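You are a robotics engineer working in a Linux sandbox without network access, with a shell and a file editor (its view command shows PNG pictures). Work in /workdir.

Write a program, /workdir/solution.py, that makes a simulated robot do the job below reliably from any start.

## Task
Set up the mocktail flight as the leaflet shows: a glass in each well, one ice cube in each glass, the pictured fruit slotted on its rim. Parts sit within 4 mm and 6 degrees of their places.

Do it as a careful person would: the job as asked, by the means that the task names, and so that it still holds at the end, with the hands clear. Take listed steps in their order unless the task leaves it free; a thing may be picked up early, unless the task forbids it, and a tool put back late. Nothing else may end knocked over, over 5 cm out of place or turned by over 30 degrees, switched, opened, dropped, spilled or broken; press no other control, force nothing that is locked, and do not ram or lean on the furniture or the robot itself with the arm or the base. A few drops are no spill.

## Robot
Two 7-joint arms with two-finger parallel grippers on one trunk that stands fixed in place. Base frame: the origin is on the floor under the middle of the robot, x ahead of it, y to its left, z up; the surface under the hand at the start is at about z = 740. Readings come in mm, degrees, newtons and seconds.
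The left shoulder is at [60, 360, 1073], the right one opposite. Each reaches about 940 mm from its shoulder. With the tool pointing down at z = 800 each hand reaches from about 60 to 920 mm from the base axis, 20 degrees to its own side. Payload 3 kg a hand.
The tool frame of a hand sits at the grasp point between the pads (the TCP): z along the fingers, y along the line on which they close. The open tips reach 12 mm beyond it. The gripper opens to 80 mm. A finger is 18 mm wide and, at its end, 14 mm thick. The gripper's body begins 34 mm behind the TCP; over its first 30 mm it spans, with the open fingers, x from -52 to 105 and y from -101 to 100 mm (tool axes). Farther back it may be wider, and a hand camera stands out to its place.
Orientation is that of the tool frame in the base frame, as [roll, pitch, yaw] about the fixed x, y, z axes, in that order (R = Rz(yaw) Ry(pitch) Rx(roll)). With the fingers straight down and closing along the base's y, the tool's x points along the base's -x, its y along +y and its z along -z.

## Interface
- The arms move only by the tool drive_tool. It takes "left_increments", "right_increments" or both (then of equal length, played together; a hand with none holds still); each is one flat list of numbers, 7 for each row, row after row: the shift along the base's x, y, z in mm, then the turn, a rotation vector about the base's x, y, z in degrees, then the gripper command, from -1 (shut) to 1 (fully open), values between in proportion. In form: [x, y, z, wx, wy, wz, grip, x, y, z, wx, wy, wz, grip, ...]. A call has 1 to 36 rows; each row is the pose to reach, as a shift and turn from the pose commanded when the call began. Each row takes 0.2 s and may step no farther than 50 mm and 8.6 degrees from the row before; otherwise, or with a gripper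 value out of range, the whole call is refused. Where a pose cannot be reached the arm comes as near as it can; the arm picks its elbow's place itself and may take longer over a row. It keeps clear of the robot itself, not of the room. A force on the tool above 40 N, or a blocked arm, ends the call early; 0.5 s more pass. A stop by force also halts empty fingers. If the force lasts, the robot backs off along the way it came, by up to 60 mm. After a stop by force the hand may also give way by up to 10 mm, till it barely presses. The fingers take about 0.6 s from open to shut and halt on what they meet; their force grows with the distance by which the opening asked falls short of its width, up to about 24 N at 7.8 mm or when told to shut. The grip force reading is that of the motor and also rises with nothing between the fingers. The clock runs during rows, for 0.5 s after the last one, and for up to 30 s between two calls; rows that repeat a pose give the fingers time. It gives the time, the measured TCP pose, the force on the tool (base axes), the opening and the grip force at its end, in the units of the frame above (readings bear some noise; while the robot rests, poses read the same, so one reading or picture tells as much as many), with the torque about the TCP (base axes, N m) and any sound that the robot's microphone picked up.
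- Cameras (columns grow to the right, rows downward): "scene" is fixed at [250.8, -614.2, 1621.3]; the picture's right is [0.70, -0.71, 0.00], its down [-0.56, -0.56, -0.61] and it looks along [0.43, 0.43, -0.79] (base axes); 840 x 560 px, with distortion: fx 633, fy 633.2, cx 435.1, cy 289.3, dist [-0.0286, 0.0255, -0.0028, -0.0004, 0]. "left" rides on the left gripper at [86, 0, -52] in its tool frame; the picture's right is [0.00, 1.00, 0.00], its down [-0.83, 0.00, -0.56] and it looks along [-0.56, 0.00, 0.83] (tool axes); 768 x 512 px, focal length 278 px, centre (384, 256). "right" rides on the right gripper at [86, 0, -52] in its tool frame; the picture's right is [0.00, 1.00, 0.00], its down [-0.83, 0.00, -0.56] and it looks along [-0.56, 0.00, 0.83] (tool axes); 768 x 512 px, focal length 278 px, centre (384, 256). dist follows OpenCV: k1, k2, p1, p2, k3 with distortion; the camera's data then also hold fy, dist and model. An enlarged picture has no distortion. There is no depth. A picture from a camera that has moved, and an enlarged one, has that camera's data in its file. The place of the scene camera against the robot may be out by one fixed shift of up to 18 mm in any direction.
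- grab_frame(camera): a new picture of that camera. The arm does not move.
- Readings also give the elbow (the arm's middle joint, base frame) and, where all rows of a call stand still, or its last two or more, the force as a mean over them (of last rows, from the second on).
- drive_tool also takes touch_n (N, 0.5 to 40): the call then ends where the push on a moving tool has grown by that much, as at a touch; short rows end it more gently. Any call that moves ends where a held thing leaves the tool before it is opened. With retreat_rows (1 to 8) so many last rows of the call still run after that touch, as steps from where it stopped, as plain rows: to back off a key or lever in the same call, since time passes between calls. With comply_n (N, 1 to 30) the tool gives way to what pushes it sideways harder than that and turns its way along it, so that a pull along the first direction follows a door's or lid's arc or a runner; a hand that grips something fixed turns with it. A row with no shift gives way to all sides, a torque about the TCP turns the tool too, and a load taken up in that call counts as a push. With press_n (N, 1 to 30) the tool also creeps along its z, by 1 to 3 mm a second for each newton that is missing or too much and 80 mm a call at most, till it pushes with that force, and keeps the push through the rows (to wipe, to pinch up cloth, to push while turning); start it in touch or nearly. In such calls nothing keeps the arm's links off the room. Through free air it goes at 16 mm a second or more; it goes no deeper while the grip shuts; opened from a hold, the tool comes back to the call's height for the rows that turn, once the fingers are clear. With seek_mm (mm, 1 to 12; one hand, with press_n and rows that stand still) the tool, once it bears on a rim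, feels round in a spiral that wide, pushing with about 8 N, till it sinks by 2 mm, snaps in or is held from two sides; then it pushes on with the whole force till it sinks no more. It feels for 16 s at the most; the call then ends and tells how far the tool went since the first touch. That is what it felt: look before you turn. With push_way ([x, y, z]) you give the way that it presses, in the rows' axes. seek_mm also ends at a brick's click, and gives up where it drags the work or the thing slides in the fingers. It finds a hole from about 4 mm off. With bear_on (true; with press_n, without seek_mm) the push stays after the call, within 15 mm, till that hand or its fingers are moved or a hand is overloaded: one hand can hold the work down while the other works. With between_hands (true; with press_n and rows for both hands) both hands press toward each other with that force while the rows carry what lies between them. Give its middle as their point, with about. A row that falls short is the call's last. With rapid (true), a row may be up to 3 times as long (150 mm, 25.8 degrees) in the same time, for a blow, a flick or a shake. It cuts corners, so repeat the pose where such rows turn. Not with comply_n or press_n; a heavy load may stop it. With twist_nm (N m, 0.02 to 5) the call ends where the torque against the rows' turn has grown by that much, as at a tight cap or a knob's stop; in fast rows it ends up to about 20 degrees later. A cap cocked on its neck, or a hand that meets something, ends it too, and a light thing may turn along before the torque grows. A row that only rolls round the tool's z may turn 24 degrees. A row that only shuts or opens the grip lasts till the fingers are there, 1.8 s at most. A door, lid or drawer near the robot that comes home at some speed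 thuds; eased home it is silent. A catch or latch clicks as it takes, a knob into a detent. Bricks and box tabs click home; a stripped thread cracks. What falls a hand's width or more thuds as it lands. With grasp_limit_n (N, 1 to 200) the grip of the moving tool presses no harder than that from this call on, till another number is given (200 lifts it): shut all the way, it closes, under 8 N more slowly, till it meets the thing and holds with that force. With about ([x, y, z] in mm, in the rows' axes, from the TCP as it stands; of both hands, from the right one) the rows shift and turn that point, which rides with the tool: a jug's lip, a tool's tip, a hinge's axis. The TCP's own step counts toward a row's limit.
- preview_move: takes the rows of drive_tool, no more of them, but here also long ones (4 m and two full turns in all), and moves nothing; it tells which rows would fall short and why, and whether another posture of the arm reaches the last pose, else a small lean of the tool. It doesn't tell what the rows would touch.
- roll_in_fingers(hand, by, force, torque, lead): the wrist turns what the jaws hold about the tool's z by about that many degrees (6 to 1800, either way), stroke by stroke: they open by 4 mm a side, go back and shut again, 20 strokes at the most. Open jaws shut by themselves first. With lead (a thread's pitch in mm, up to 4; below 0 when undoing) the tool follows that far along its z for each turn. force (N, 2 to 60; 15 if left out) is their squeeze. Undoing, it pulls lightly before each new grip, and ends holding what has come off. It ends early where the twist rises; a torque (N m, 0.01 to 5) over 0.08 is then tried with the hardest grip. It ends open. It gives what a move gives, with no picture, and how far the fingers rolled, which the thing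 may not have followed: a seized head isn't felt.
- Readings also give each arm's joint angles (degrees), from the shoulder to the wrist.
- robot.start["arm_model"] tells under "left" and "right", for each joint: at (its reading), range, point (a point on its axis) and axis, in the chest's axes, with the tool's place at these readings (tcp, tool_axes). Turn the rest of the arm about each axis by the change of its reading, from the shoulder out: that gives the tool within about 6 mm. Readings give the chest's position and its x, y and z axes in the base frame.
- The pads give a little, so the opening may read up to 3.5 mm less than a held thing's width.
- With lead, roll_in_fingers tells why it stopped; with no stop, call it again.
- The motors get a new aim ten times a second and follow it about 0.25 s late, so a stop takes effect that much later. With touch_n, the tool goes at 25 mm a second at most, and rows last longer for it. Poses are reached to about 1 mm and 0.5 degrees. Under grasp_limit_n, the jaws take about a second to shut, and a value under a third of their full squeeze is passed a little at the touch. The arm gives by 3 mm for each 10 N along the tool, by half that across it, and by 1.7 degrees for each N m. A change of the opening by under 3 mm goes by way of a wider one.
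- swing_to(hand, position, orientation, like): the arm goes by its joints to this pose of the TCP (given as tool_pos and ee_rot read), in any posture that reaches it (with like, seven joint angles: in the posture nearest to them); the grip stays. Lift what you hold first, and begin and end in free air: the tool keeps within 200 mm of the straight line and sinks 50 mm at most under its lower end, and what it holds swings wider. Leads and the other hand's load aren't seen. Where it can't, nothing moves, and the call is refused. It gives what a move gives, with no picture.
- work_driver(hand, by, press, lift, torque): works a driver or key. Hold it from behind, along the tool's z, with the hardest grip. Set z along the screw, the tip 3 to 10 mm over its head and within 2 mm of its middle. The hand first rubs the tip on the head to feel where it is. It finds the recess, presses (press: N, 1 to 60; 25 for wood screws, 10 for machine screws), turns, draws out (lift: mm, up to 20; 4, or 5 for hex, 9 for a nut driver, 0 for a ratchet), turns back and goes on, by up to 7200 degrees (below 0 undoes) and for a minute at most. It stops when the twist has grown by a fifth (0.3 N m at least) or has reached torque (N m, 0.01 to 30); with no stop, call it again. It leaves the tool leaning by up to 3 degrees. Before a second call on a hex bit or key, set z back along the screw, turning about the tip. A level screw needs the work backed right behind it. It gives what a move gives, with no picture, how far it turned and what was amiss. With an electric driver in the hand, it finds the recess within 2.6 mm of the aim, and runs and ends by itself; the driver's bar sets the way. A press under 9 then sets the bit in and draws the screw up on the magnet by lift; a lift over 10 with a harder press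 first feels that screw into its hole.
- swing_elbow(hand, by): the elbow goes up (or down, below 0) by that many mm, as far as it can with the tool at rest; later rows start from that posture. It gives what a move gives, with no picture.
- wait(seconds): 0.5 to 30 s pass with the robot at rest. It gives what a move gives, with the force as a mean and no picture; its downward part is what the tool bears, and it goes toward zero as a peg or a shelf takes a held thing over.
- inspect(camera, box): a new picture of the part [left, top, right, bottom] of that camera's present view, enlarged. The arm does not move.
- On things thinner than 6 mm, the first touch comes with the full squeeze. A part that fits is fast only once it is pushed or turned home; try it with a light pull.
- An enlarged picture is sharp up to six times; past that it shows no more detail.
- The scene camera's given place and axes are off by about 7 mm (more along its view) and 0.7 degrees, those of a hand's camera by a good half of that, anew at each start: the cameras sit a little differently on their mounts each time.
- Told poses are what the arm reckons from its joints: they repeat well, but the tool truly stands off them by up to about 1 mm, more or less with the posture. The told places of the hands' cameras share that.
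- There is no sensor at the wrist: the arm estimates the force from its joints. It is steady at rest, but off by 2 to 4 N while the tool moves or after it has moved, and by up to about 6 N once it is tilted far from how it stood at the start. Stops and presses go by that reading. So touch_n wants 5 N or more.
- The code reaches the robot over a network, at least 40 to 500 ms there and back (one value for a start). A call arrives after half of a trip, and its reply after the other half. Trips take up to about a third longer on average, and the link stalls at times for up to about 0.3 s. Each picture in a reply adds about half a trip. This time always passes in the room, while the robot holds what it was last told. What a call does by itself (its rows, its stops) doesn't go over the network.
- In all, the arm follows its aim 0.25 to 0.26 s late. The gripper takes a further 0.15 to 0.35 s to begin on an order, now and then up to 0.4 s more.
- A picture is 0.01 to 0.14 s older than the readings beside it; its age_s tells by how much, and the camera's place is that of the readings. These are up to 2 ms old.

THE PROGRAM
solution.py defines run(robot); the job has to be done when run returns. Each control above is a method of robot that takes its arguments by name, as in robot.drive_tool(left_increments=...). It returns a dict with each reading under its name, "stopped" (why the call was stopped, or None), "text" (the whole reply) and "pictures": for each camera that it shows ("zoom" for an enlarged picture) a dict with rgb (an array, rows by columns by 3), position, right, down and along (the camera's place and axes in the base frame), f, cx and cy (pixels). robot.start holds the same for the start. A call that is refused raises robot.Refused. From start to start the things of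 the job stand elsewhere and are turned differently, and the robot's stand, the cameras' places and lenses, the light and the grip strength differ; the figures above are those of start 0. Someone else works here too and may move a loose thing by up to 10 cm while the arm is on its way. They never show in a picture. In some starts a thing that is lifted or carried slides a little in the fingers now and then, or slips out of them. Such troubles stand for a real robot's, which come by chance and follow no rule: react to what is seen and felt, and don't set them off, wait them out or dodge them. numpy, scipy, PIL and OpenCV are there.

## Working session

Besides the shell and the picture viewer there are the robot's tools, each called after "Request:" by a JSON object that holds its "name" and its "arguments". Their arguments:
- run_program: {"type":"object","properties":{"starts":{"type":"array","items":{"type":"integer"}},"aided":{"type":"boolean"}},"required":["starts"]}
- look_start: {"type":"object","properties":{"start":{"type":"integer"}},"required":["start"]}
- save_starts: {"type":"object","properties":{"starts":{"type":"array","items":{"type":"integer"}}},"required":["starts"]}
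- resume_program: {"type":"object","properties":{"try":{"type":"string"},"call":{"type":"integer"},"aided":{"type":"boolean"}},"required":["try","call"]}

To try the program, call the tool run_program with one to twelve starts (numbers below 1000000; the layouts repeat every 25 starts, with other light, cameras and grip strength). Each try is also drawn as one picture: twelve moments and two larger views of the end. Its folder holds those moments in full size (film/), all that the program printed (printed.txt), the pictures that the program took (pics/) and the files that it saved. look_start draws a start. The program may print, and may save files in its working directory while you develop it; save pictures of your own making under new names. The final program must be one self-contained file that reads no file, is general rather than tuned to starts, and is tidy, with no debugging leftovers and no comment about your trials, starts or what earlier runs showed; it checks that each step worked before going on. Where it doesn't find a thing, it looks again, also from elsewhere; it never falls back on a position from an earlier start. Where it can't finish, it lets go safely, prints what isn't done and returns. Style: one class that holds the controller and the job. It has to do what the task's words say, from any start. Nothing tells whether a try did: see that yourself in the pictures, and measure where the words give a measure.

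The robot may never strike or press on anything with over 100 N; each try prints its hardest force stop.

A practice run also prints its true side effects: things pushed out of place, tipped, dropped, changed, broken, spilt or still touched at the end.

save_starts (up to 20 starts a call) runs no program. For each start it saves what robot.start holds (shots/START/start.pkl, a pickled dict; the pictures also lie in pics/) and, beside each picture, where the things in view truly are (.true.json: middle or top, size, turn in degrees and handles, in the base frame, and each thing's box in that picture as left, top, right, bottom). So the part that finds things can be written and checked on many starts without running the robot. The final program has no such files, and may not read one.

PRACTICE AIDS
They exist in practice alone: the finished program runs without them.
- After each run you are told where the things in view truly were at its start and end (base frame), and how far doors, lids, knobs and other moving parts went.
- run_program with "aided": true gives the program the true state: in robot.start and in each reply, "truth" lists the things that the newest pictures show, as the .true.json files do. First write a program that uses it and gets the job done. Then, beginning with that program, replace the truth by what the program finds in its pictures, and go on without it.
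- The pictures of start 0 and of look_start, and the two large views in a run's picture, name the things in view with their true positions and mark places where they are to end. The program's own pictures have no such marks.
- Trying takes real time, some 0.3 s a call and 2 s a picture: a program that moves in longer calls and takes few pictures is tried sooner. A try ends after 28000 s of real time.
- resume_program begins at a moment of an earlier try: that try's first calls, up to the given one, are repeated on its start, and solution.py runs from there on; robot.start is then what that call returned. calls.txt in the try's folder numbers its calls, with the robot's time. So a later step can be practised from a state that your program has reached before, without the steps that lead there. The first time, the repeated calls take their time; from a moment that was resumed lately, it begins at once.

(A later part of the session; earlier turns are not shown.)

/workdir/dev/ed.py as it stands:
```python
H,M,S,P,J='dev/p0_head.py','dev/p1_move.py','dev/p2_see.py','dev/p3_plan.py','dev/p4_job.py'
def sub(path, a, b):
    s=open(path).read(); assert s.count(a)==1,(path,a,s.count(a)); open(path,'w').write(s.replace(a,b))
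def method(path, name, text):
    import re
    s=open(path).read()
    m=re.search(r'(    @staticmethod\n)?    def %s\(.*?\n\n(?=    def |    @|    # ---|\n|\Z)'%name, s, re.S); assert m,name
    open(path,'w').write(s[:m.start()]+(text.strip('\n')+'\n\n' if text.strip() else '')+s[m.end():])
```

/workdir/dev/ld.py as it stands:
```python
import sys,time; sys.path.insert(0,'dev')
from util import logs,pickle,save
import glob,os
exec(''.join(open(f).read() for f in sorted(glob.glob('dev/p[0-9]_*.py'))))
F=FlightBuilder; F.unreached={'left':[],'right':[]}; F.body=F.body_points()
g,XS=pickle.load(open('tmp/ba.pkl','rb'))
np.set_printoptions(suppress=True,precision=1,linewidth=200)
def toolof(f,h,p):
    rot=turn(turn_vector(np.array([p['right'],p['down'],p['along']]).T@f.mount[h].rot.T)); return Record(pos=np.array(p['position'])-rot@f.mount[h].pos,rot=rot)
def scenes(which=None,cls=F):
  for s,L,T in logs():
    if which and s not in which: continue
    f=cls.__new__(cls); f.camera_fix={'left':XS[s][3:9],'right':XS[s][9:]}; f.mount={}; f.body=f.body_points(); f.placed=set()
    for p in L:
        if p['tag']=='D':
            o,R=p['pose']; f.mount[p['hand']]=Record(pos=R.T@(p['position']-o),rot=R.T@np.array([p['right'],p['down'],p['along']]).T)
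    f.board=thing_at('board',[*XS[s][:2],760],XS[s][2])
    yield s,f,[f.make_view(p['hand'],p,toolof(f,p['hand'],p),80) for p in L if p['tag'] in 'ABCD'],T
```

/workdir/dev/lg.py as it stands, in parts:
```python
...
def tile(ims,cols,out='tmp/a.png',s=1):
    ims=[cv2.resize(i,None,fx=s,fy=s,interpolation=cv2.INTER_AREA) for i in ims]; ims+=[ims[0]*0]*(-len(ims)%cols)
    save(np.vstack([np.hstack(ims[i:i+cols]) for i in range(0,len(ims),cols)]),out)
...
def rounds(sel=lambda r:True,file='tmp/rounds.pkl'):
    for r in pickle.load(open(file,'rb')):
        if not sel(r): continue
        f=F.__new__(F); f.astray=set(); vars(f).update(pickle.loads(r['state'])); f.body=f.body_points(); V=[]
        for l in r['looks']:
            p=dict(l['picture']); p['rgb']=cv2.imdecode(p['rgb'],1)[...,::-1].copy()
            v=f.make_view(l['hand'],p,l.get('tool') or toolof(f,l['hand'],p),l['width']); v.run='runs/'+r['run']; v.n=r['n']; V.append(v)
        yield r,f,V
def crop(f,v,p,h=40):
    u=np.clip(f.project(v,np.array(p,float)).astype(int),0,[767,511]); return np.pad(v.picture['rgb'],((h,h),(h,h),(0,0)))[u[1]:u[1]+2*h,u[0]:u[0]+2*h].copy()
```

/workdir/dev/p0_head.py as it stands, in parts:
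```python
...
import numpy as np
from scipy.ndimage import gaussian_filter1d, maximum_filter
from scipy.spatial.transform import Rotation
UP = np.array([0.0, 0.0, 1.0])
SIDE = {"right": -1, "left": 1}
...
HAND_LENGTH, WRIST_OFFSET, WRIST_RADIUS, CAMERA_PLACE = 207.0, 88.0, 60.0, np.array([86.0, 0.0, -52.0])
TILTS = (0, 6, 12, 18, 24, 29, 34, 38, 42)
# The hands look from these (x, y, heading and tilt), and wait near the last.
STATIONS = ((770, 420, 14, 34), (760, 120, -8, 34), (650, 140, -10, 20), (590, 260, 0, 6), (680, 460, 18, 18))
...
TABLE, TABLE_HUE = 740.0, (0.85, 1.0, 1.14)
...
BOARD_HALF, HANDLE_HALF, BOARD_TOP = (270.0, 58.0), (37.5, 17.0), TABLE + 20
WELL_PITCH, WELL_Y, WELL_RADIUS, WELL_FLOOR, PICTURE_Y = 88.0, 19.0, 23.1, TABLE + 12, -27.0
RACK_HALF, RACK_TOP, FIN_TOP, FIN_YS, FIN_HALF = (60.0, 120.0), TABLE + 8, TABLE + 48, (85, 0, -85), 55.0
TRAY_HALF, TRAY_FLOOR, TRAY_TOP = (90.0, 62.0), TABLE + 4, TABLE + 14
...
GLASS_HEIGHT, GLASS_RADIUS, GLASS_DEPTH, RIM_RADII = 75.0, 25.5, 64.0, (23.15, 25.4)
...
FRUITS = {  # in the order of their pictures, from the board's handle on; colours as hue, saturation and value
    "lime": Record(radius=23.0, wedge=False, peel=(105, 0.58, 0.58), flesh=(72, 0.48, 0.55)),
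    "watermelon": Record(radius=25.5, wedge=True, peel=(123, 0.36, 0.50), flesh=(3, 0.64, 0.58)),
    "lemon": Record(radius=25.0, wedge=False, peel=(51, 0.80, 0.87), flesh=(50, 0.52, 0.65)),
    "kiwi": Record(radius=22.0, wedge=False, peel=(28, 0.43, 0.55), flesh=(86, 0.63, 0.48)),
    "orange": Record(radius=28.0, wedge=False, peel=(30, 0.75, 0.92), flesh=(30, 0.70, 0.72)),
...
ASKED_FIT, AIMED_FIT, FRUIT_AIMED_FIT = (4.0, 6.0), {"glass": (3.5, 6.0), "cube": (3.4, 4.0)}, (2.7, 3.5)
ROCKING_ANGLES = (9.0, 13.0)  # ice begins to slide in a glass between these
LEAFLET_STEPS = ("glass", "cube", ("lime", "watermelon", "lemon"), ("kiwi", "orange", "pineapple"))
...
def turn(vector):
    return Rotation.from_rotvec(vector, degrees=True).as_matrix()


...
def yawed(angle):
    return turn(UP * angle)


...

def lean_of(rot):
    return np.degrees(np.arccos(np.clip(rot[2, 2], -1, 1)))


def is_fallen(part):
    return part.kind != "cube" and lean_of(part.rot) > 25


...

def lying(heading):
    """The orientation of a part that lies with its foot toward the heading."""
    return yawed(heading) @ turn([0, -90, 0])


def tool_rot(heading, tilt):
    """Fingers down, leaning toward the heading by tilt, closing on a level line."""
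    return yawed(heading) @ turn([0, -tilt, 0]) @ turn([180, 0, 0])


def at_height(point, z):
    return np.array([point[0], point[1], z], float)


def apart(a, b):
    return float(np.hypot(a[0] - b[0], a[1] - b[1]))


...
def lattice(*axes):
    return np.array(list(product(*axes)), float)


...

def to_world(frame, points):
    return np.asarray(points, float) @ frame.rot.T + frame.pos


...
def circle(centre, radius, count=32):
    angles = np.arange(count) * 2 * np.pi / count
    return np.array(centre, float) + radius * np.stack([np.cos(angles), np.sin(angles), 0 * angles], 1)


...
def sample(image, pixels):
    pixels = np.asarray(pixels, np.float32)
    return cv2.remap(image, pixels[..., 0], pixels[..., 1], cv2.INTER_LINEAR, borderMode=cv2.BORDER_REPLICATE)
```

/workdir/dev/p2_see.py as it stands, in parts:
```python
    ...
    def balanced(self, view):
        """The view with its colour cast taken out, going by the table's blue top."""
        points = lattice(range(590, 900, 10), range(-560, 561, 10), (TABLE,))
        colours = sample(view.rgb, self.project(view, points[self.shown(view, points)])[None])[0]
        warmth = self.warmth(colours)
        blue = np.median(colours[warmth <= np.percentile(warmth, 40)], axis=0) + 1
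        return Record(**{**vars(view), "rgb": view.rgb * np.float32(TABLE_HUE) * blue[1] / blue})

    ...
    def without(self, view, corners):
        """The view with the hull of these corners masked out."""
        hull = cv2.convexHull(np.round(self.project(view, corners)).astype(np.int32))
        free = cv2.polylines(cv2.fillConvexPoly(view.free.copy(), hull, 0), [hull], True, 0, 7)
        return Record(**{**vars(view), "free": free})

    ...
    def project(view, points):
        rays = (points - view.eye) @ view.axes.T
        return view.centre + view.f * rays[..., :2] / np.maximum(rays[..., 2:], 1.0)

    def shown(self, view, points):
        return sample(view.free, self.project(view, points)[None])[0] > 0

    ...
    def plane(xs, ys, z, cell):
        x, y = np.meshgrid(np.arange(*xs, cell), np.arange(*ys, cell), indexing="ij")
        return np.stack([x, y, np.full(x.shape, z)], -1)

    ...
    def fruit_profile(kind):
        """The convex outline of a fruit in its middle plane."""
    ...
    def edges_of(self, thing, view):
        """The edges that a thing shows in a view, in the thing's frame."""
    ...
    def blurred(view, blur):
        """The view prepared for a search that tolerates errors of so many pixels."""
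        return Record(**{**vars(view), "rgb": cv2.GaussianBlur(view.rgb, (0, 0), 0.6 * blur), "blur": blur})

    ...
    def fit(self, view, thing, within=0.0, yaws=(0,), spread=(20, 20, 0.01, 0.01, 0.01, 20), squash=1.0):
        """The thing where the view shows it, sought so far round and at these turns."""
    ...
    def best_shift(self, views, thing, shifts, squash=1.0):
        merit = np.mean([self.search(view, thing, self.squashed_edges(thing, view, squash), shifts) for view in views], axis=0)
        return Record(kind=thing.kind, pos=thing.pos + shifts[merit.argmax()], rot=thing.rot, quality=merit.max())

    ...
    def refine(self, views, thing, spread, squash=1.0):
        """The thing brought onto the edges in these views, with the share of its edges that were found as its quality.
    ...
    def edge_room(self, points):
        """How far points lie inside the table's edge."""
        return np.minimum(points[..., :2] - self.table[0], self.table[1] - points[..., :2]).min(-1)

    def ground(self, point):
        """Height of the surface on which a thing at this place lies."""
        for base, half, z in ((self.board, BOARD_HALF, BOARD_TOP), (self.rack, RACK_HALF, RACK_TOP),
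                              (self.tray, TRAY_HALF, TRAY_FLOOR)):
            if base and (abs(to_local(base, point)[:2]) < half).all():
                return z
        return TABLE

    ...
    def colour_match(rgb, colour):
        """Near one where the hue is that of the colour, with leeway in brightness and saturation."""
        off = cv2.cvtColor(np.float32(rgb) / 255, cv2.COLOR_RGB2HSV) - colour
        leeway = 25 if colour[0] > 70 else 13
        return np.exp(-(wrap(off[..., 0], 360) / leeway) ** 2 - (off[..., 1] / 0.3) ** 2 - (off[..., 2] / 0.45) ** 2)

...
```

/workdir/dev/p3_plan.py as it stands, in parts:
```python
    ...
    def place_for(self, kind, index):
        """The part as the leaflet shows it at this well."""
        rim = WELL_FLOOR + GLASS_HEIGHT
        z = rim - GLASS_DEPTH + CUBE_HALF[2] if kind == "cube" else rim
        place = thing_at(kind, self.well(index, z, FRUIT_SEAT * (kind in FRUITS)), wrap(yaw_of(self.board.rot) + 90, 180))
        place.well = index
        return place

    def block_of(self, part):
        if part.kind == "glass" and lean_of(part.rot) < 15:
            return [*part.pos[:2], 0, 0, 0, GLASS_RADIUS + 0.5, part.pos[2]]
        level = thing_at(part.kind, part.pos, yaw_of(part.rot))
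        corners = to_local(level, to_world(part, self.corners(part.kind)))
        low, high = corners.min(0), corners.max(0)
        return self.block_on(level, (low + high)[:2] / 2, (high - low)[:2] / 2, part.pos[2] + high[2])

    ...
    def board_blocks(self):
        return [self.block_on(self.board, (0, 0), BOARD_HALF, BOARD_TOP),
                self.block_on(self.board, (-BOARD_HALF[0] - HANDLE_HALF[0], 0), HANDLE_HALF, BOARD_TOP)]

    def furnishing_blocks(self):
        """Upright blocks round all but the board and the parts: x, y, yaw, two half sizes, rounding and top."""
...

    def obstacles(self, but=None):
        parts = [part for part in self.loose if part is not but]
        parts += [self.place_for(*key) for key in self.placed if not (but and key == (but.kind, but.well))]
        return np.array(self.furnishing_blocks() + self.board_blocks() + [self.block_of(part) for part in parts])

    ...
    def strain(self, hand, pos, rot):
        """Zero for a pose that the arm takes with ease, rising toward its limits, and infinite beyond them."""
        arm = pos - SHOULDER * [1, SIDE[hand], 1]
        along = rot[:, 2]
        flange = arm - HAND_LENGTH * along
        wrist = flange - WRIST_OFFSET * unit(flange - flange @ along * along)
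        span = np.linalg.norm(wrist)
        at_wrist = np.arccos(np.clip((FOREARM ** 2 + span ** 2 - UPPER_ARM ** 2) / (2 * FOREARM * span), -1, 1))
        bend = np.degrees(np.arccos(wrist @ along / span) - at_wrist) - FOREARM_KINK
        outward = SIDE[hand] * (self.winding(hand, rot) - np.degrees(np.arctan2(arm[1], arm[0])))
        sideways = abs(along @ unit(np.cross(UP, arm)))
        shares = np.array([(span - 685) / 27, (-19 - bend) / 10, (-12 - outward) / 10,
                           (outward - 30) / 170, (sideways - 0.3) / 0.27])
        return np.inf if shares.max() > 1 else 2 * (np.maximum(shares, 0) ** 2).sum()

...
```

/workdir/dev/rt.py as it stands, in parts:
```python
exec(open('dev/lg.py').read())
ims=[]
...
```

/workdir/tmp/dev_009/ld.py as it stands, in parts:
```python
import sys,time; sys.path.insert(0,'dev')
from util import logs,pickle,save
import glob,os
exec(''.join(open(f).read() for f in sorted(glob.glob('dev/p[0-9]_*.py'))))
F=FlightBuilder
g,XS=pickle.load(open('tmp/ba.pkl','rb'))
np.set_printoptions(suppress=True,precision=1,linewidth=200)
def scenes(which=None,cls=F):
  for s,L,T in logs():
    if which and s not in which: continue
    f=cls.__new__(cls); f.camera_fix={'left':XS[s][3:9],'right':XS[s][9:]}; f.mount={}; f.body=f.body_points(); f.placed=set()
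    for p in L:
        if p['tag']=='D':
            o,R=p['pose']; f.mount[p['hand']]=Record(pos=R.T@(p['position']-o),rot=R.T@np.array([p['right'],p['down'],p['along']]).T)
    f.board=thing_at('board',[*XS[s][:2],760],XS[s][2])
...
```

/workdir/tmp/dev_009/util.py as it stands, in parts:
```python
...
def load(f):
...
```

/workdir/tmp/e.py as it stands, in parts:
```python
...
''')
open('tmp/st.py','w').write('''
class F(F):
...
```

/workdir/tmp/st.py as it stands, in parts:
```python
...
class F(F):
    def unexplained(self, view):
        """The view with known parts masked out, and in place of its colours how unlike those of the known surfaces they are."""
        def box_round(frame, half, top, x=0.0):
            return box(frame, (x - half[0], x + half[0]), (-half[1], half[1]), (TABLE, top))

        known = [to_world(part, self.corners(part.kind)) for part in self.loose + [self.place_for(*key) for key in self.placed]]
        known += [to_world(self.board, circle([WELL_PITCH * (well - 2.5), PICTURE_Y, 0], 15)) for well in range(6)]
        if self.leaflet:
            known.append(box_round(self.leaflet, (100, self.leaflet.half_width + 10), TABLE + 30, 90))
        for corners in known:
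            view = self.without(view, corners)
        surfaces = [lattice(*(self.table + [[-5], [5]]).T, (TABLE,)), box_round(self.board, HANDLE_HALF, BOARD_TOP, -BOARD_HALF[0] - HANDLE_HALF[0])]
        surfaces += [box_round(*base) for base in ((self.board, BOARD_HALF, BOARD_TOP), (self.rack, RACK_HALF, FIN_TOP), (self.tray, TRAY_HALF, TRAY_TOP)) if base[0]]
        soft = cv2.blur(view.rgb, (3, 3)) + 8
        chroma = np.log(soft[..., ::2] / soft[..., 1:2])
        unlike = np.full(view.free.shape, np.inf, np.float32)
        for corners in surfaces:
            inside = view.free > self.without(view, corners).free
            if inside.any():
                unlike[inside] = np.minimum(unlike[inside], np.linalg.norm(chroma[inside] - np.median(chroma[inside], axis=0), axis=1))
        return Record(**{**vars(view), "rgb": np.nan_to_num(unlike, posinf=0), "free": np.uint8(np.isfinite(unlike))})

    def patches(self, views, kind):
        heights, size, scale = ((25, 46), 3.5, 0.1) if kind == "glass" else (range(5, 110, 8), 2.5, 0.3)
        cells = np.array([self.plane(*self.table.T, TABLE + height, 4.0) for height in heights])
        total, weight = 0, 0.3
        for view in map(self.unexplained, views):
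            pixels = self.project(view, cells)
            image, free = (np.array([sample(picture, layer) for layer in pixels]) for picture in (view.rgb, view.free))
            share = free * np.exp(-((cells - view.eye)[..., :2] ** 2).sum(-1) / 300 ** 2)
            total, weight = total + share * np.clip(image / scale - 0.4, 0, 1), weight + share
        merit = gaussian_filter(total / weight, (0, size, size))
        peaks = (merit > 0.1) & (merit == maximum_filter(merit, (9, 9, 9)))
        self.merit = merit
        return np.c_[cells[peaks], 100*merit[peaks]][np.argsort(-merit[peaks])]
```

View /workdir/tmp/a.png

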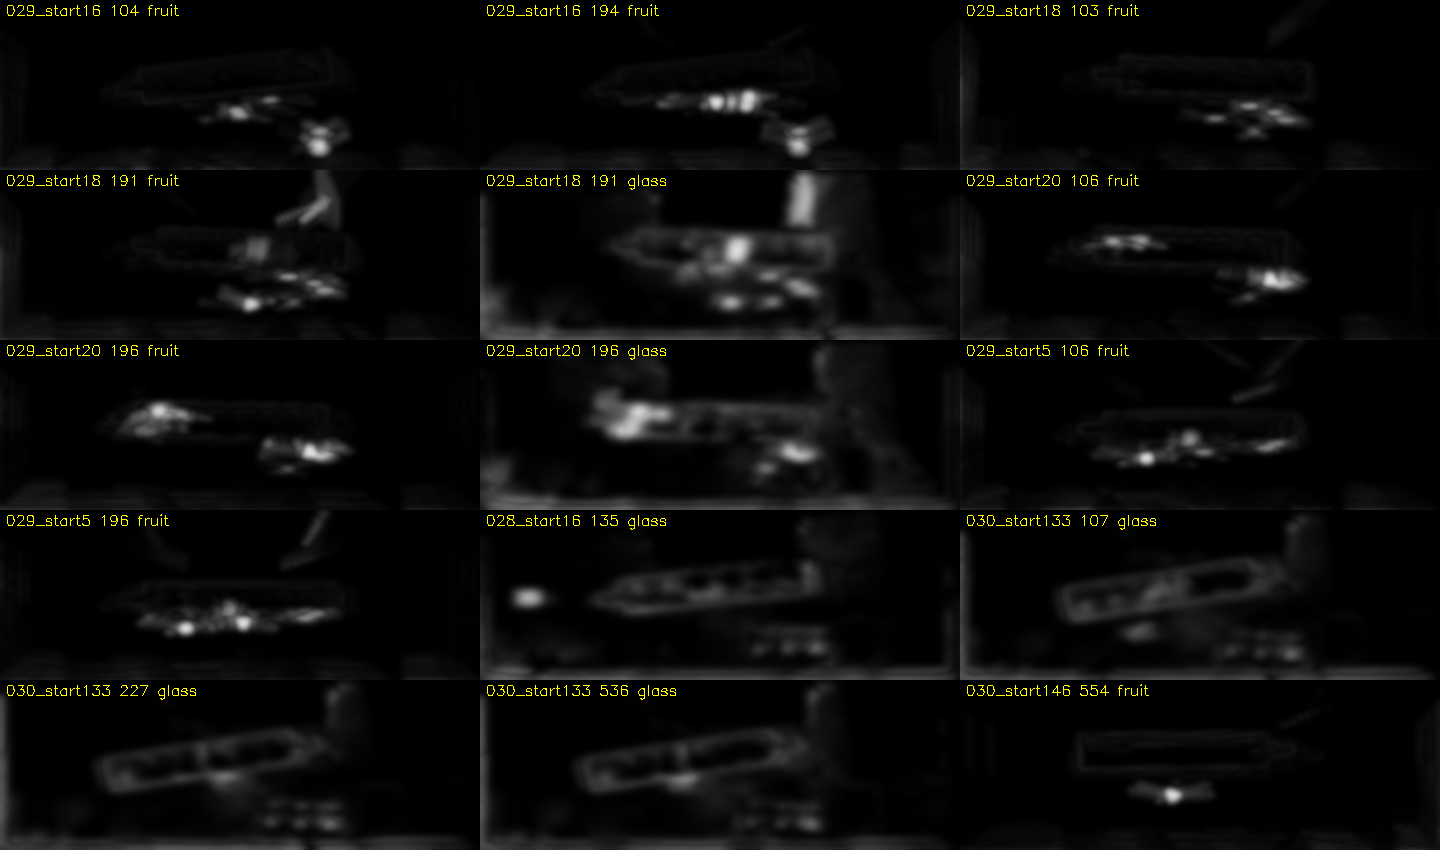

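```bash
cd /workdir && cat runs/02[278]_*/dbg.txt runs/030_*/dbg.txt | grep -E "(inspect_place|spot) (lime|lemon|kiwi|orange|water|pine)" | awk '{print $2,$3,$4}' | sort -k3 | head -14 | tr '\n' ';'; cat >> tmp/st.py <<'E'

    @staticmethod
    def middle(kind):
        return UP * (-GLASS_HEIGHT / 2 if kind == "glass" else -3)

    def centred(self, kind, point, rot):
        return Record(kind=kind, pos=point - rot @ self.middle(kind), rot=rot, well=None)

    def find_stray(self, views, kind, point):
        """A glass that lies, or a fruit in any attitude, with its middle near this point."""
        def best_of(trials, shifts, count):
            trials = sorted((self.best_shift(soft, trial, shifts) for trial in trials), key=lambda trial: -trial.quality)
            fits = [self.refine(views, trial, (6, 6, 6, 12, 12, 12)) for trial in trials[:count]]
            return max(fits, key=lambda fit: fit.quality + self.best_shift(soft, fit, np.zeros((1, 3))).quality)

        def turned(part, vector):
            return self.centred(kind, to_world(part, self.middle(kind)), part.rot @ turn(vector))

        views = sorted(views, key=lambda view: apart(view.eye, point) / 400 - self.shown(view, circle(point, 25)).mean())[:3]
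        if kind == "glass":
            views = [self.hazed(view) for view in views]
        soft = [self.blurred(view, 2.5 * view.f / np.linalg.norm(point - view.eye)) for view in views]
        near = lattice(*[(-2, 0, 2)] * 3)
        if kind == "glass":
            shifts = lattice(*[range(-28, 29, 4)] * 2, (0,))
            glass = best_of([self.centred(kind, point, lying(heading)) for heading in range(0, 360, 12)], shifts, 4)
            r = best_of([turned(glass, [angle, 0, 0]) for angle in (0, 180)], near, 2)
        else:
            rolls = range(0, 360, 30) if FRUITS[kind].wedge else (0,)
            attitudes = [yawed(heading) @ turn([0, -lean, 0]) @ turn([roll, 0, 0]) for roll in rolls
                         for lean, headings in ((0, range(0, 180, 15)), (25, range(0, 360, 20)), (55, range(0, 360, 30)), (90, (0, 15))) for heading in headings]
            fruit = best_of([self.centred(kind, point, rot) for rot in attitudes], lattice(*[range(-12, 13, 4)] * 3), 6)
            r = best_of([turned(fruit, [roll, 0, 0]) for roll in range(0, 360, 10)], near, 4)
        r.soft = self.best_shift(soft, r, np.zeros((1, 3))).quality; r.views = views
        return r

    @staticmethod
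    def hazed(view):
        haze = 320 * (view.rgb.min(-1) + 5) / (view.rgb.max(-1) + 5)
        return Record(**{**vars(view), "rgb": cv2.merge([haze] * 3)})

    def colour_share(self, views, fruit):
        look = FRUITS[fruit.kind]
        points = to_world(fruit, np.vstack([self.fruit_profile(fruit.kind) * share for share in (0.5, 0.8)]))
        rgb = np.array([sample(view.rgb, self.project(view, points)[None])[0] for view in views])
        return np.max([self.colour_match(rgb, colour) for colour in (look.peel, look.flesh, (*look.flesh[:2], 0.9))], axis=0).mean()
E
cat > tmp/q.py <<'E'
exec(open('dev/lg.py').read())
from scipy.ndimage import gaussian_filter
exec(open('tmp/st.py').read())
ims=[]
cache=pickle.load(open('tmp/loose.pkl','rb'))
for r,f,V in rounds(lambda r:r['run']>'02' and (r['n']<150 or r['run']>'03'),file='tmp/strays.pkl'):
    V=[f.balanced(v) for v in V]; done={}
    vars(f).update(cache[(r['run'],r['n'])])
    for t in r['truth']:
        kind=next((k for k in FRUITS if k in t['name']),None)
        if not kind or (t['centre'][2] in (785,782,824,821) and t['tilt']<5): continue
        if not done: done[0]=f.patches(V,kind)
        C=done[0]; k=np.linalg.norm(C[:,:3]-t['centre'],axis=1).argmin(); t0=time.time()
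        p=C[k,:3] if np.linalg.norm(C[k,:3]-t['centre'])<22 else np.add(t['centre'],(6,-7,5))
        s=f.find_stray(V,kind,p); c=to_world(s,f.middle(kind))
        print(r['run'][9:],kind[:4],'q%.2f soft%.2f col%.2f'%(s.quality,s.soft,f.colour_share(s.views,s)),c-t['centre'],'tilt',t['tilt'],round(lean_of(s.rot)),'n_z %.0f'%np.degrees(np.arcsin(s.rot[2,0])),'%.0fs'%(time.time()-t0),' '.join('%s%.2f'%(o[:2],f.colour_share(s.views,Record(kind=o,pos=s.pos,rot=s.rot))) for o in FRUITS if o!=kind))
        v=s.views[0]; u0=f.project(v,c).astype(int); im=cv2.resize(crop(f,v,c,45),None,fx=2.4,fy=2.4)
        for u in f.project(v,to_world(s,f.edges_of(s,v)[:,:3])): cv2.circle(im,tuple(np.round((u-u0+45.3)*2.4).astype(int)),1,(255,0,255),-1)
        ims.append(im)
tile(ims,7)
E
OMP_NUM_THREADS=1 python3 tmp/q.py
```

```text
inspect_place kiwi q0.52;inspect_place kiwi q0.52;inspect_place pineapple q0.63;inspect_place pineapple q0.65;inspect_place kiwi q0.66;inspect_place pineapple q0.66;inspect_place kiwi q0.67;inspect_place kiwi q0.69;inspect_place pineapple q0.72;spot kiwi q0.73;spot orange q0.73;spot kiwi q0.80;spot kiwi q0.80;spot kiwi q0.81;16 lime q0.83 soft0.81 col0.60 [-0.1 -0.1 -1. ] tilt 0 162 n_z 1 1s wa0.15 le0.05 ki0.37 or0.00 pi0.12
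16 wate q0.67 soft0.78 col0.27 [-19.5 -11.8  -2.7] tilt 0 35 n_z 2 6s li0.60 le0.05 ki0.36 or0.00 pi0.02
16 lemo q0.92 soft0.91 col0.82 [-0.8 -0.  -0.5] tilt 0 45 n_z 0 1s li0.29 wa0.00 ki0.12 or0.07 pi0.54
16 kiwi q0.72 soft0.78 col0.75 [-1.9 -0.1 -1.4] tilt 0 55 n_z -5 1s li0.18 wa0.07 le0.08 or0.23 pi0.45
16 oran q0.71 soft0.86 col0.23 [-2.9 -3.8 -3.9] tilt 90 61 n_z 61 1s li0.27 wa0.00 le0.68 ki0.09 pi0.80
18 wate q0.86 soft0.65 col0.74 [-0.9  0.3  2.8] tilt 0 1 n_z -1 6s li0.20 le0.00 ki0.05 or0.00 pi0.01
18 lemo q0.95 soft0.94 col0.72 [0.1 0.5 0.3] tilt 0 54 n_z -0 1s li0.29 wa0.00 ki0.10 or0.09 pi0.61
18 kiwi q0.88 soft0.75 col0.44 [-0.2 -0.5 -0.4] tilt 180 37 n_z 0 1s li0.24 wa0.01 le0.06 or0.04 pi0.25
18 oran q0.76 soft0.91 col0.64 [ 0.8  0.3 -0.3] tilt 0 61 n_z 2 1s li0.02 wa0.06 le0.02 ki0.36 pi0.15
20 lime q0.88 soft0.91 col0.84 [-0.4  0.2 -1.5] tilt 101 43 n_z -0 1s wa0.20 le0.08 ki0.57 or0.00 pi0.02
20 wate q0.95 soft0.85 col0.67 [-0.   2.5  0.7] tilt 46 45 n_z -1 6s li0.19 le0.04 ki0.16 or0.06 pi0.02
20 kiwi q0.90 soft0.77 col0.62 [ 0.   0.7 -0.2] tilt 0 89 n_z -0 1s li0.26 wa0.02 le0.10 or0.12 pi0.39
20 oran q0.98 soft0.96 col0.77 [ 0.  -0.1 -0.6] tilt 0 74 n_z -1 1s li0.03 wa0.04 le0.05 ki0.36 pi0.19
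5 lime q0.83 soft0.96 col0.77 [ 1.5 -1.2  0.3] tilt 90 88 n_z 86 1s wa0.09 le0.07 ki0.39 or0.00 pi0.01
5 wate q0.91 soft0.69 col0.83 [0.1 0.4 2.4] tilt 0 1 n_z -0 6s li0.25 le0.01 ki0.09 or0.00 pi0.00
5 lemo q0.86 soft0.99 col0.52 [ 0.3 -0.7 -0.5] tilt 90 90 n_z 90 1s li0.68 wa0.00 ki0.20 or0.01 pi0.21
5 oran q0.96 soft0.89 col0.83 [-0.1 -0.3  0.1] tilt 0 41 n_z -0 1s li0.02 wa0.02 le0.05 ki0.32 pi0.23
146 pine q0.88 soft0.98 col0.43 [-2.2 -1.5 -2.3] tilt 90 91 n_z 87 6s li0.53 wa0.00 le0.52 ki0.22 or0.05
```

View /workdir/tmp/a.png

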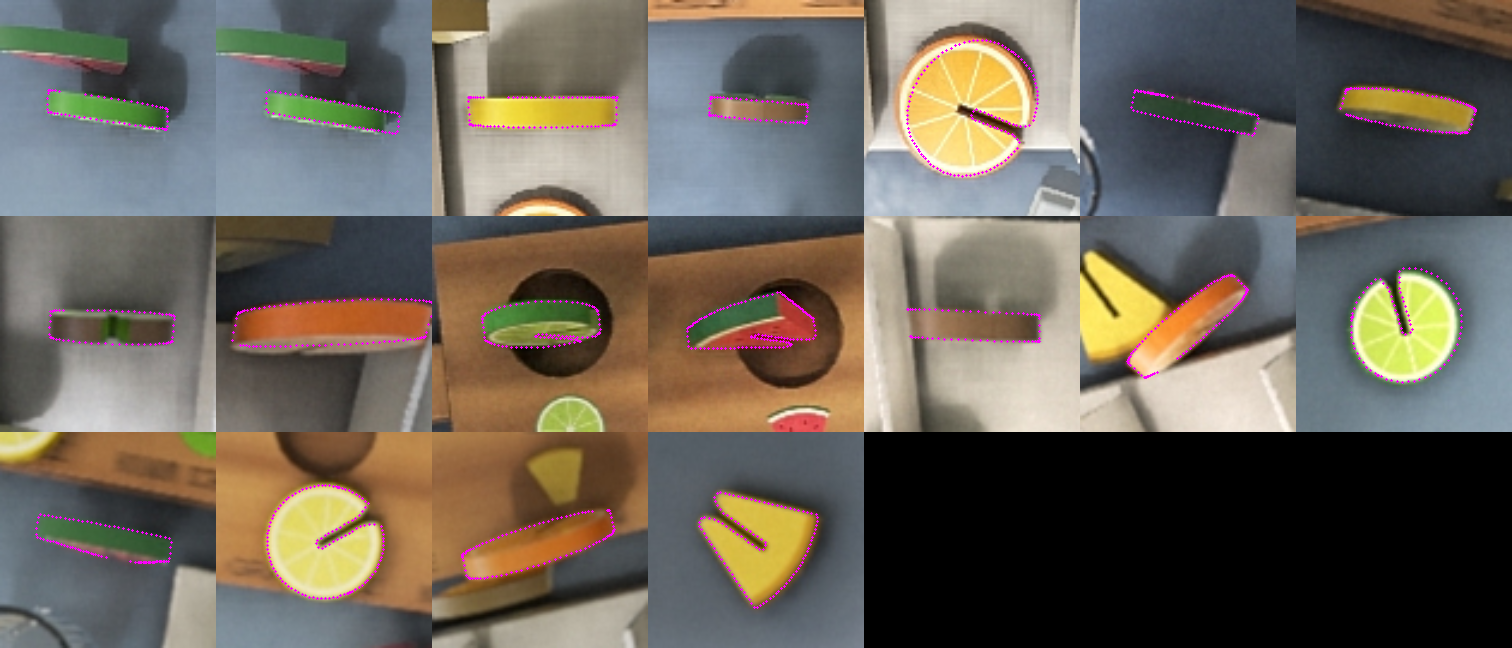

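```bash
cd /workdir && cat > tmp/q.py <<'E'
exec(open('dev/lg.py').read())
from scipy.ndimage import gaussian_filter
exec(open('tmp/st.py').read())
ims=[]
cache=pickle.load(open('tmp/loose.pkl','rb'))
for r,f,V in rounds(lambda r:any('glass' in t['name'] and t['tilt']>20 for t in r['truth']),file='tmp/strays.pkl'):
    V=[f.balanced(v) for v in V]; vars(f).update(cache[(r['run'],r['n'])])
    T=[t for t in r['truth'] if 'glass' in t['name'] and t['tilt']>20]; t0=time.time()
    C=f.patches(V,'glass'); C=C[f.edge_room(C[:,:3])>25][:12]; bad=[]
    for k,p in enumerate(C):
        p=at_height(p,f.ground(p[:3])+25)
        s=f.find_stray(V,'glass',p); c=to_world(s,f.middle('glass')); t=min(T,key=lambda t:apart(t['centre'],c))
        if apart(t['centre'],c)>25: bad.append('%.2f/%.2f'%(s.quality,s.soft)); continue
        print(r['run'],r['n'],k,'q%.2f soft%.2f'%(s.quality,s.soft),c-t['centre'],t['tilt'],round(lean_of(s.rot)))
        v=s.views[0]; u0=f.project(v,c).astype(int); im=cv2.resize(crop(f,v,c,60),None,fx=2.4,fy=2.4)
        for u in f.project(v,to_world(s,np.vstack([f.edges_of(s,v)[:,:3],circle([0,0,-70],2)]))): cv2.circle(im,tuple(np.round((u-u0+60.3)*2.4).astype(int)),1,(255,0,255),-1)
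        ims.append(im)
    print('   bad',' '.join(bad),round(time.time()-t0))
tile(ims,5)
E
OMP_NUM_THREADS=1 python3 tmp/q.py
```

```text
029_start18 191 0 q0.70 soft0.95 [-0.3 -0.5 -0.2] 90 91
029_start18 191 5 q0.63 soft0.64 [-0.7  0.6 -1.4] 81 90
029_start18 191 7 q0.52 soft0.69 [-0.6 -1.4  0.3] 90 89
   bad 0.31/0.39 0.26/0.18 0.36/0.27 0.44/0.34 0.35/0.36 0.35/0.20 0.33/0.12 0.30/0.35 0.31/0.09 5
029_start20 196 1 q0.55 soft0.81 [-2.1  1.5 -2.1] 90 90
029_start20 196 6 q0.67 soft0.72 [ 0.9 -1.7 -1.1] 81 82
   bad 0.29/0.20 0.46/0.36 0.40/0.18 0.34/0.26 0.27/0.07 0.36/0.15 0.29/0.10 0.38/0.15 0.34/0.24 0.37/0.20 5
028_start16 135 0 q0.77 soft0.82 [-1.6 -1.6  4.7] 90 93
   bad 0.33/0.26 0.38/0.21 0.36/0.30 0.27/0.22 0.28/0.12 0.27/0.16 0.31/0.16 0.26/0.36 0.29/0.27 0.30/0.23 0.26/0.30 5
030_start133 107 2 q0.68 soft0.67 [-1.3 -0.1 -0.5] 90 92
   bad 0.34/0.43 0.32/0.10 0.36/0.12 0.31/0.31 0.31/0.37 0.32/0.14 0.33/0.32 0.34/0.22 0.21/0.24 0.40/0.34 0.30/0.25 5
030_start133 227 0 q0.62 soft0.80 [-0.4 -0.2  1.3] 90 90
   bad 0.30/0.28 0.29/0.12 0.36/0.16 0.32/0.19 0.28/0.36 0.32/0.30 0.34/0.33 0.36/0.25 0.48/0.33 0.37/0.24 0.22/0.30 5
030_start133 536 0 q0.63 soft0.71 [-1.1 -0.5 -0.6] 81 83
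   bad 0.37/0.34 0.29/0.09 0.31/0.35 0.34/0.28 0.38/0.16 0.39/0.26 0.32/0.30 0.27/0.36 0.33/0.24 0.24/0.31 0.24/0.34 5
```

View /workdir/tmp/a.png

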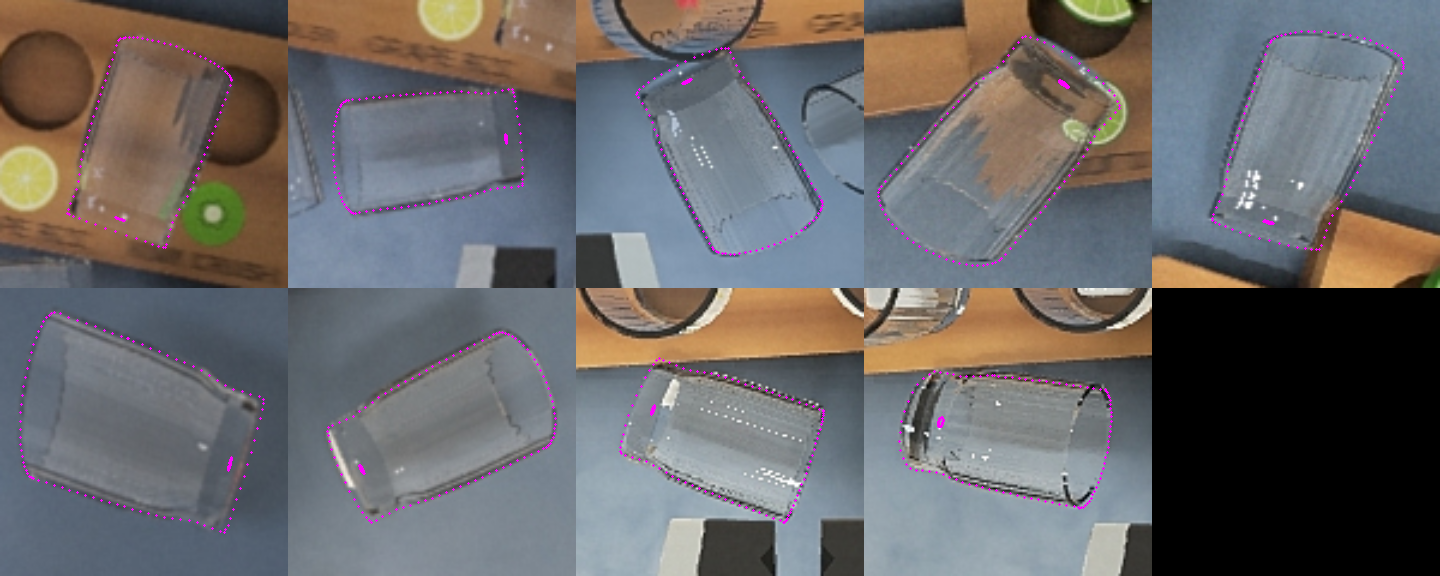

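```bash
cd /workdir && cat > tmp/e.py <<'E'
exec(open('dev/ed.py').read())
sub(H,'import gaussian_filter1d,','import gaussian_filter, gaussian_filter1d,')
sub(H,'TILTS = (0, 6, 12, 18, 24, 29, 34, 38, 42)\n','TILTS, STRAY_TILTS = (0, 6, 12, 18, 24, 29, 34, 38, 42), range(-30, 49, 6)\n')
sub(H,'ROCKING_ANGLES =','''# From these leans a glass on the table and a fruit on a fin still swing upright by themselves.
GLASS_RIGHTING_LEAN, FRUIT_RIGHTING_LEAN = 27.0, 45.0
ROCKING_ANGLES =''')
sub(H,'lean_of(part.rot) > 25','lean_of(part.rot) > 15')
sub(H,'''def lying(heading):
    """The orientation of a part that lies with its foot toward the heading."""
    return yawed(heading) @ turn([0, -90, 0])
''','''def leaning(heading, lean, roll=0):
    """The orientation of a part whose foot is swung toward the heading by lean, after a roll about its x."""
    return yawed(heading) @ turn([0, -lean, 0]) @ turn([roll, 0, 0])
''')
sub(H,'    return yawed(heading) @ turn([0, -tilt, 0]) @ turn([180, 0, 0])','    return leaning(heading, tilt, 180)')
sub(H,'''def lean_of(rot):''','''def heading_of(vector):
    return np.degrees(np.arctan2(vector[1], vector[0]))


def lean_of(rot):''')
sub(H,'''def to_world(''','''def middle_of(part):
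    return to_world(part, UP * (-GLASS_HEIGHT / 2 if part.kind == "glass" else -3))


def part_round(kind, middle, rot):
    return Record(kind=kind, pos=middle - middle_of(Record(kind=kind, pos=0, rot=rot)), rot=rot, quality=0.0, well=None)


def to_world(''')
sub(P,'np.degrees(np.arctan2(arm[1], arm[0]))','heading_of(arm)')
method(S,'waist',''); method(S,'resting','')
sub(S,'''    @staticmethod
    def corrected(''','''    @staticmethod
    def hazed(view):
        """The view in greys that are the lighter the paler a colour is, as it is behind a lying glass."""
        return Record(**{**vars(view), "rgb": cv2.merge([320 * (view.rgb.min(-1) + 5) / (view.rgb.max(-1) + 5)] * 3)})

    @staticmethod
    def corrected(''')
open(S,'a').write('''    def unexplained(self, view):
        """In place of a view's colours, how unlike they are to the surfaces known to be there; known parts are masked out."""
        def box_round(frame, half, top, x=0.0):
            return to_world(frame, lattice((x - half[0], x + half[0]), (-half[1], half[1]), (TABLE, top)) - frame.pos * UP)

        known = [to_world(part, self.corners(part.kind)) for part in self.known_parts()]
        known += [to_world(self.board, circle([WELL_PITCH * (well - 2.5), PICTURE_Y, 0], 15)) for well in range(6)]
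        if self.leaflet:
            known.append(box_round(self.leaflet, (100, self.leaflet.half_width + 20), TABLE + 30, 90))
        for corners in known:
            view = self.without(view, corners)
        bases = ((self.board, BOARD_HALF, BOARD_TOP), (self.board, HANDLE_HALF, BOARD_TOP, -BOARD_HALF[0] - HANDLE_HALF[0]),
                 (self.rack, RACK_HALF, FIN_TOP), (self.tray, TRAY_HALF, TRAY_TOP))
        soft = cv2.blur(view.rgb, (3, 3)) + 8
        hues, unlike = np.log(soft[..., ::2] / soft[..., 1:2]), np.full(view.free.shape, np.inf, np.float32)
        for corners in [lattice(*self.table.T, (TABLE,))] + [box_round(*base) for base in bases if base[0]]:
            inside = view.free > self.without(view, corners).free
            if inside.any():
                unlike[inside] = np.minimum(unlike[inside], np.hypot(*(hues[inside] - np.median(hues[inside], axis=0)).T))
        return Record(**{**vars(view), "rgb": np.nan_to_num(unlike, posinf=0), "free": np.uint8(np.isfinite(unlike))})

    def strange_spots(self, views, kind):
        """Points at which the views agree on something unexplained that may be such a part, the plainest first."""
        heights, size, faintest = ((25, 46), 3.5, 0.1) if kind == "glass" else (range(5, 110, 8), 2.5, 0.3)
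        cells = np.array([self.plane(*self.table.T, TABLE + height, 4.0) for height in heights])
        total, weight = 0, 0.3
        for view in map(self.unexplained, views):
            pixels = self.project(view, cells)
            unlike, free = (np.array([sample(image, layer) for layer in pixels]) for image in (view.rgb, view.free))
            share = free * np.exp(-((cells - view.eye)[..., :2] ** 2).sum(-1) / 300 ** 2)
            total, weight = total + share * np.clip(unlike / faintest - 0.4, 0, 1), weight + share
        merit = gaussian_filter(total / weight * (self.edge_room(cells) > 12), (0, size, size))
        peaks = (merit > 0.15) & (merit == maximum_filter(merit, 9))
        return cells[peaks][np.argsort(-merit[peaks])]

    def fit_stray(self, views, kind, point):
        """A lying glass, or a fruit in any attitude, with its middle near this point."""
        def best_of(rots, middle, shifts, count):
            trials = [self.best_shift(soft, part_round(kind, middle, rot), shifts) for rot in rots]
            fits = [self.refine(views, trial, (6, 6, 6, 12, 12, 12))
                    for trial in sorted(trials, key=lambda trial: -trial.quality)[:count]]
            for fit in fits:
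                fit.quality = (fit.quality + self.best_shift(soft, fit, np.zeros((1, 3))).quality) / 2
            return max(fits, key=lambda fit: fit.quality)

        views = sorted(views, key=lambda view: apart(view.eye, point) / 400 - self.shown(view, circle(point, 25)).mean())[:4]
        views = [self.hazed(view) if kind == "glass" else view for view in views]
        soft = [self.blurred(view, 2.5 * view.f / np.linalg.norm(point - view.eye)) for view in views]
        if kind == "glass":
            rough = best_of([leaning(heading, 87) for heading in range(0, 360, 12)],
                            at_height(point, self.ground(point) + GLASS_RADIUS), lattice(*[range(-28, 29, 4)] * 2, (0,)), 4)
        else:
            attitudes = ((0, range(0, 180, 15)), (25, range(0, 360, 20)), (55, range(0, 360, 30)), (90, (0, 15)))
            rots = [leaning(heading, lean, roll) for lean, headings in attitudes for heading in headings
                    for roll in (range(0, 360, 30) if FRUITS[kind].wedge else (0,))]
            rough = best_of(rots, point, lattice(*[range(-12, 13, 4)] * 3), 8)
        rots = [rough.rot @ turn([roll, 0, 0]) for roll in range(0, 360, 180 if kind == "glass" else 10)]
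        return best_of(rots, middle_of(rough), lattice(*[(-2, 0, 2)] * 3), 4)

    def find_stray(self, views, kind):
        """A lying glass or a fruit, wherever it has come to be, or None."""
        spots = self.strange_spots(views, kind)[:12 if kind == "glass" else 3]
        fits = [self.fit_stray(views, kind, spot) for spot in spots]
        return max((fit for fit in fits if fit.quality > 0.5), key=lambda fit: fit.quality, default=None)

''')
method(P,'obstacles','''
    def known_parts(self, but=None):
        placed = [self.place_for(*key) for key in self.placed if not (but and key == (but.kind, but.well))]
        return [part for part in self.loose if part is not but] + placed

    def obstacles(self, but=None):
        return np.array(self.furnishing_blocks() + self.board_blocks() + [self.block_of(part) for part in self.known_parts(but)])
''')
E
python3 tmp/e.py; tail -c 300 dev/p2_see.py; grep -n -B3 "def unexplained" dev/p2_see.py; cat > tmp/q.py <<'E'
exec(open('dev/lg.py').read())
cache=pickle.load(open('tmp/loose.pkl','rb'))
for k,c in cache.items(): print(k,[(p.kind[:4],p.pos.round().astype(int).tolist()) for p in c['loose'] if p.kind in FRUITS][:3])
f=F.__new__(F)
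for hand in SIDE:
  print(hand)
  for x in (560,620,680,740,800):
    print(x,' '.join('%3d..%-3d'%(lambda T:(min(T,default=0),max(T,default=0)))([t for t in range(-30,61,3) if f.strain(hand,np.array([x,y,795.]),tool_rot(0,t))<np.inf]) for y in (-360,-280,-200,-100,0,100,200,300)))
E
python3 tmp/q.py
```

```text
uit, wherever it has come to be, or None."""
        spots = self.strange_spots(views, kind)[:12 if kind == "glass" else 3]
        fits = [self.fit_stray(views, kind, spot) for spot in spots]
        return max((fit for fit in fits if fit.quality > 0.5), key=lambda fit: fit.quality, default=None)

519-                fruits.append(fit)
520-        return fruits
521-
522:    def unexplained(self, view):
('029_start16', 104) [('pine', [677, -190, 788])]
('029_start16', 194) [('pine', [677, -191, 788])]
('029_start18', 103) [('lime', [607, -205, 788])]
('029_start18', 191) [('lime', [608, -204, 788])]
('029_start20', 106) [('lemo', [594, -152, 788])]
('029_start20', 196) [('lemo', [594, -152, 788])]
('029_start5', 106) [('kiwi', [618, -207, 788])]
('029_start5', 196) [('kiwi', [618, -207, 788])]
('027_start83', 501) [('pine', [655, -273, 788])]
('028_start16', 135) [('lime', [671, -104, 788]), ('wate', [598, -105, 788]), ('lemo', [670, -275, 788])]
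('030_start133', 107) [('lime', [660, -187, 788]), ('wate', [588, -183, 788]), ('lemo', [649, -357, 788])]
('030_start133', 227) [('lime', [660, -188, 788]), ('wate', [588, -183, 788]), ('lemo', [650, -357, 788])]
('030_start133', 536) [('lime', [660, -187, 788]), ('wate', [588, -183, 788]), ('lemo', [649, -358, 788])]
('030_start146', 554) []
right
560 -30..30  -30..30  -30..33  -30..45  -30..60  -30..57  -18..48   18..45 
620 -30..33  -30..36  -30..39  -30..48  -30..60  -24..60    0..51    0..0  
680 -30..39  -30..39  -30..42  -30..54  -24..60   -6..60   18..57    0..0  
740 -30..42  -27..45  -24..48  -18..60   -6..60   12..60   54..60    0..0  
800 -15..48  -12..51   -9..54   -3..60    9..60   36..60    0..0     0..0  
left
560   0..0     9..45  -18..48  -30..57  -30..60  -30..45  -30..33  -30..30 
620   0..0    33..48    0..51  -24..60  -30..60  -30..48  -30..39  -30..33 
680   0..0     0..0    18..57   -6..60  -24..60  -30..54  -30..42  -30..39 
740   0..0     0..0    54..60   12..60   -6..60  -18..60  -24..48  -30..45 
800   0..0     0..0     0..0    36..60    9..60   -3..60   -9..54  -12..51 
```

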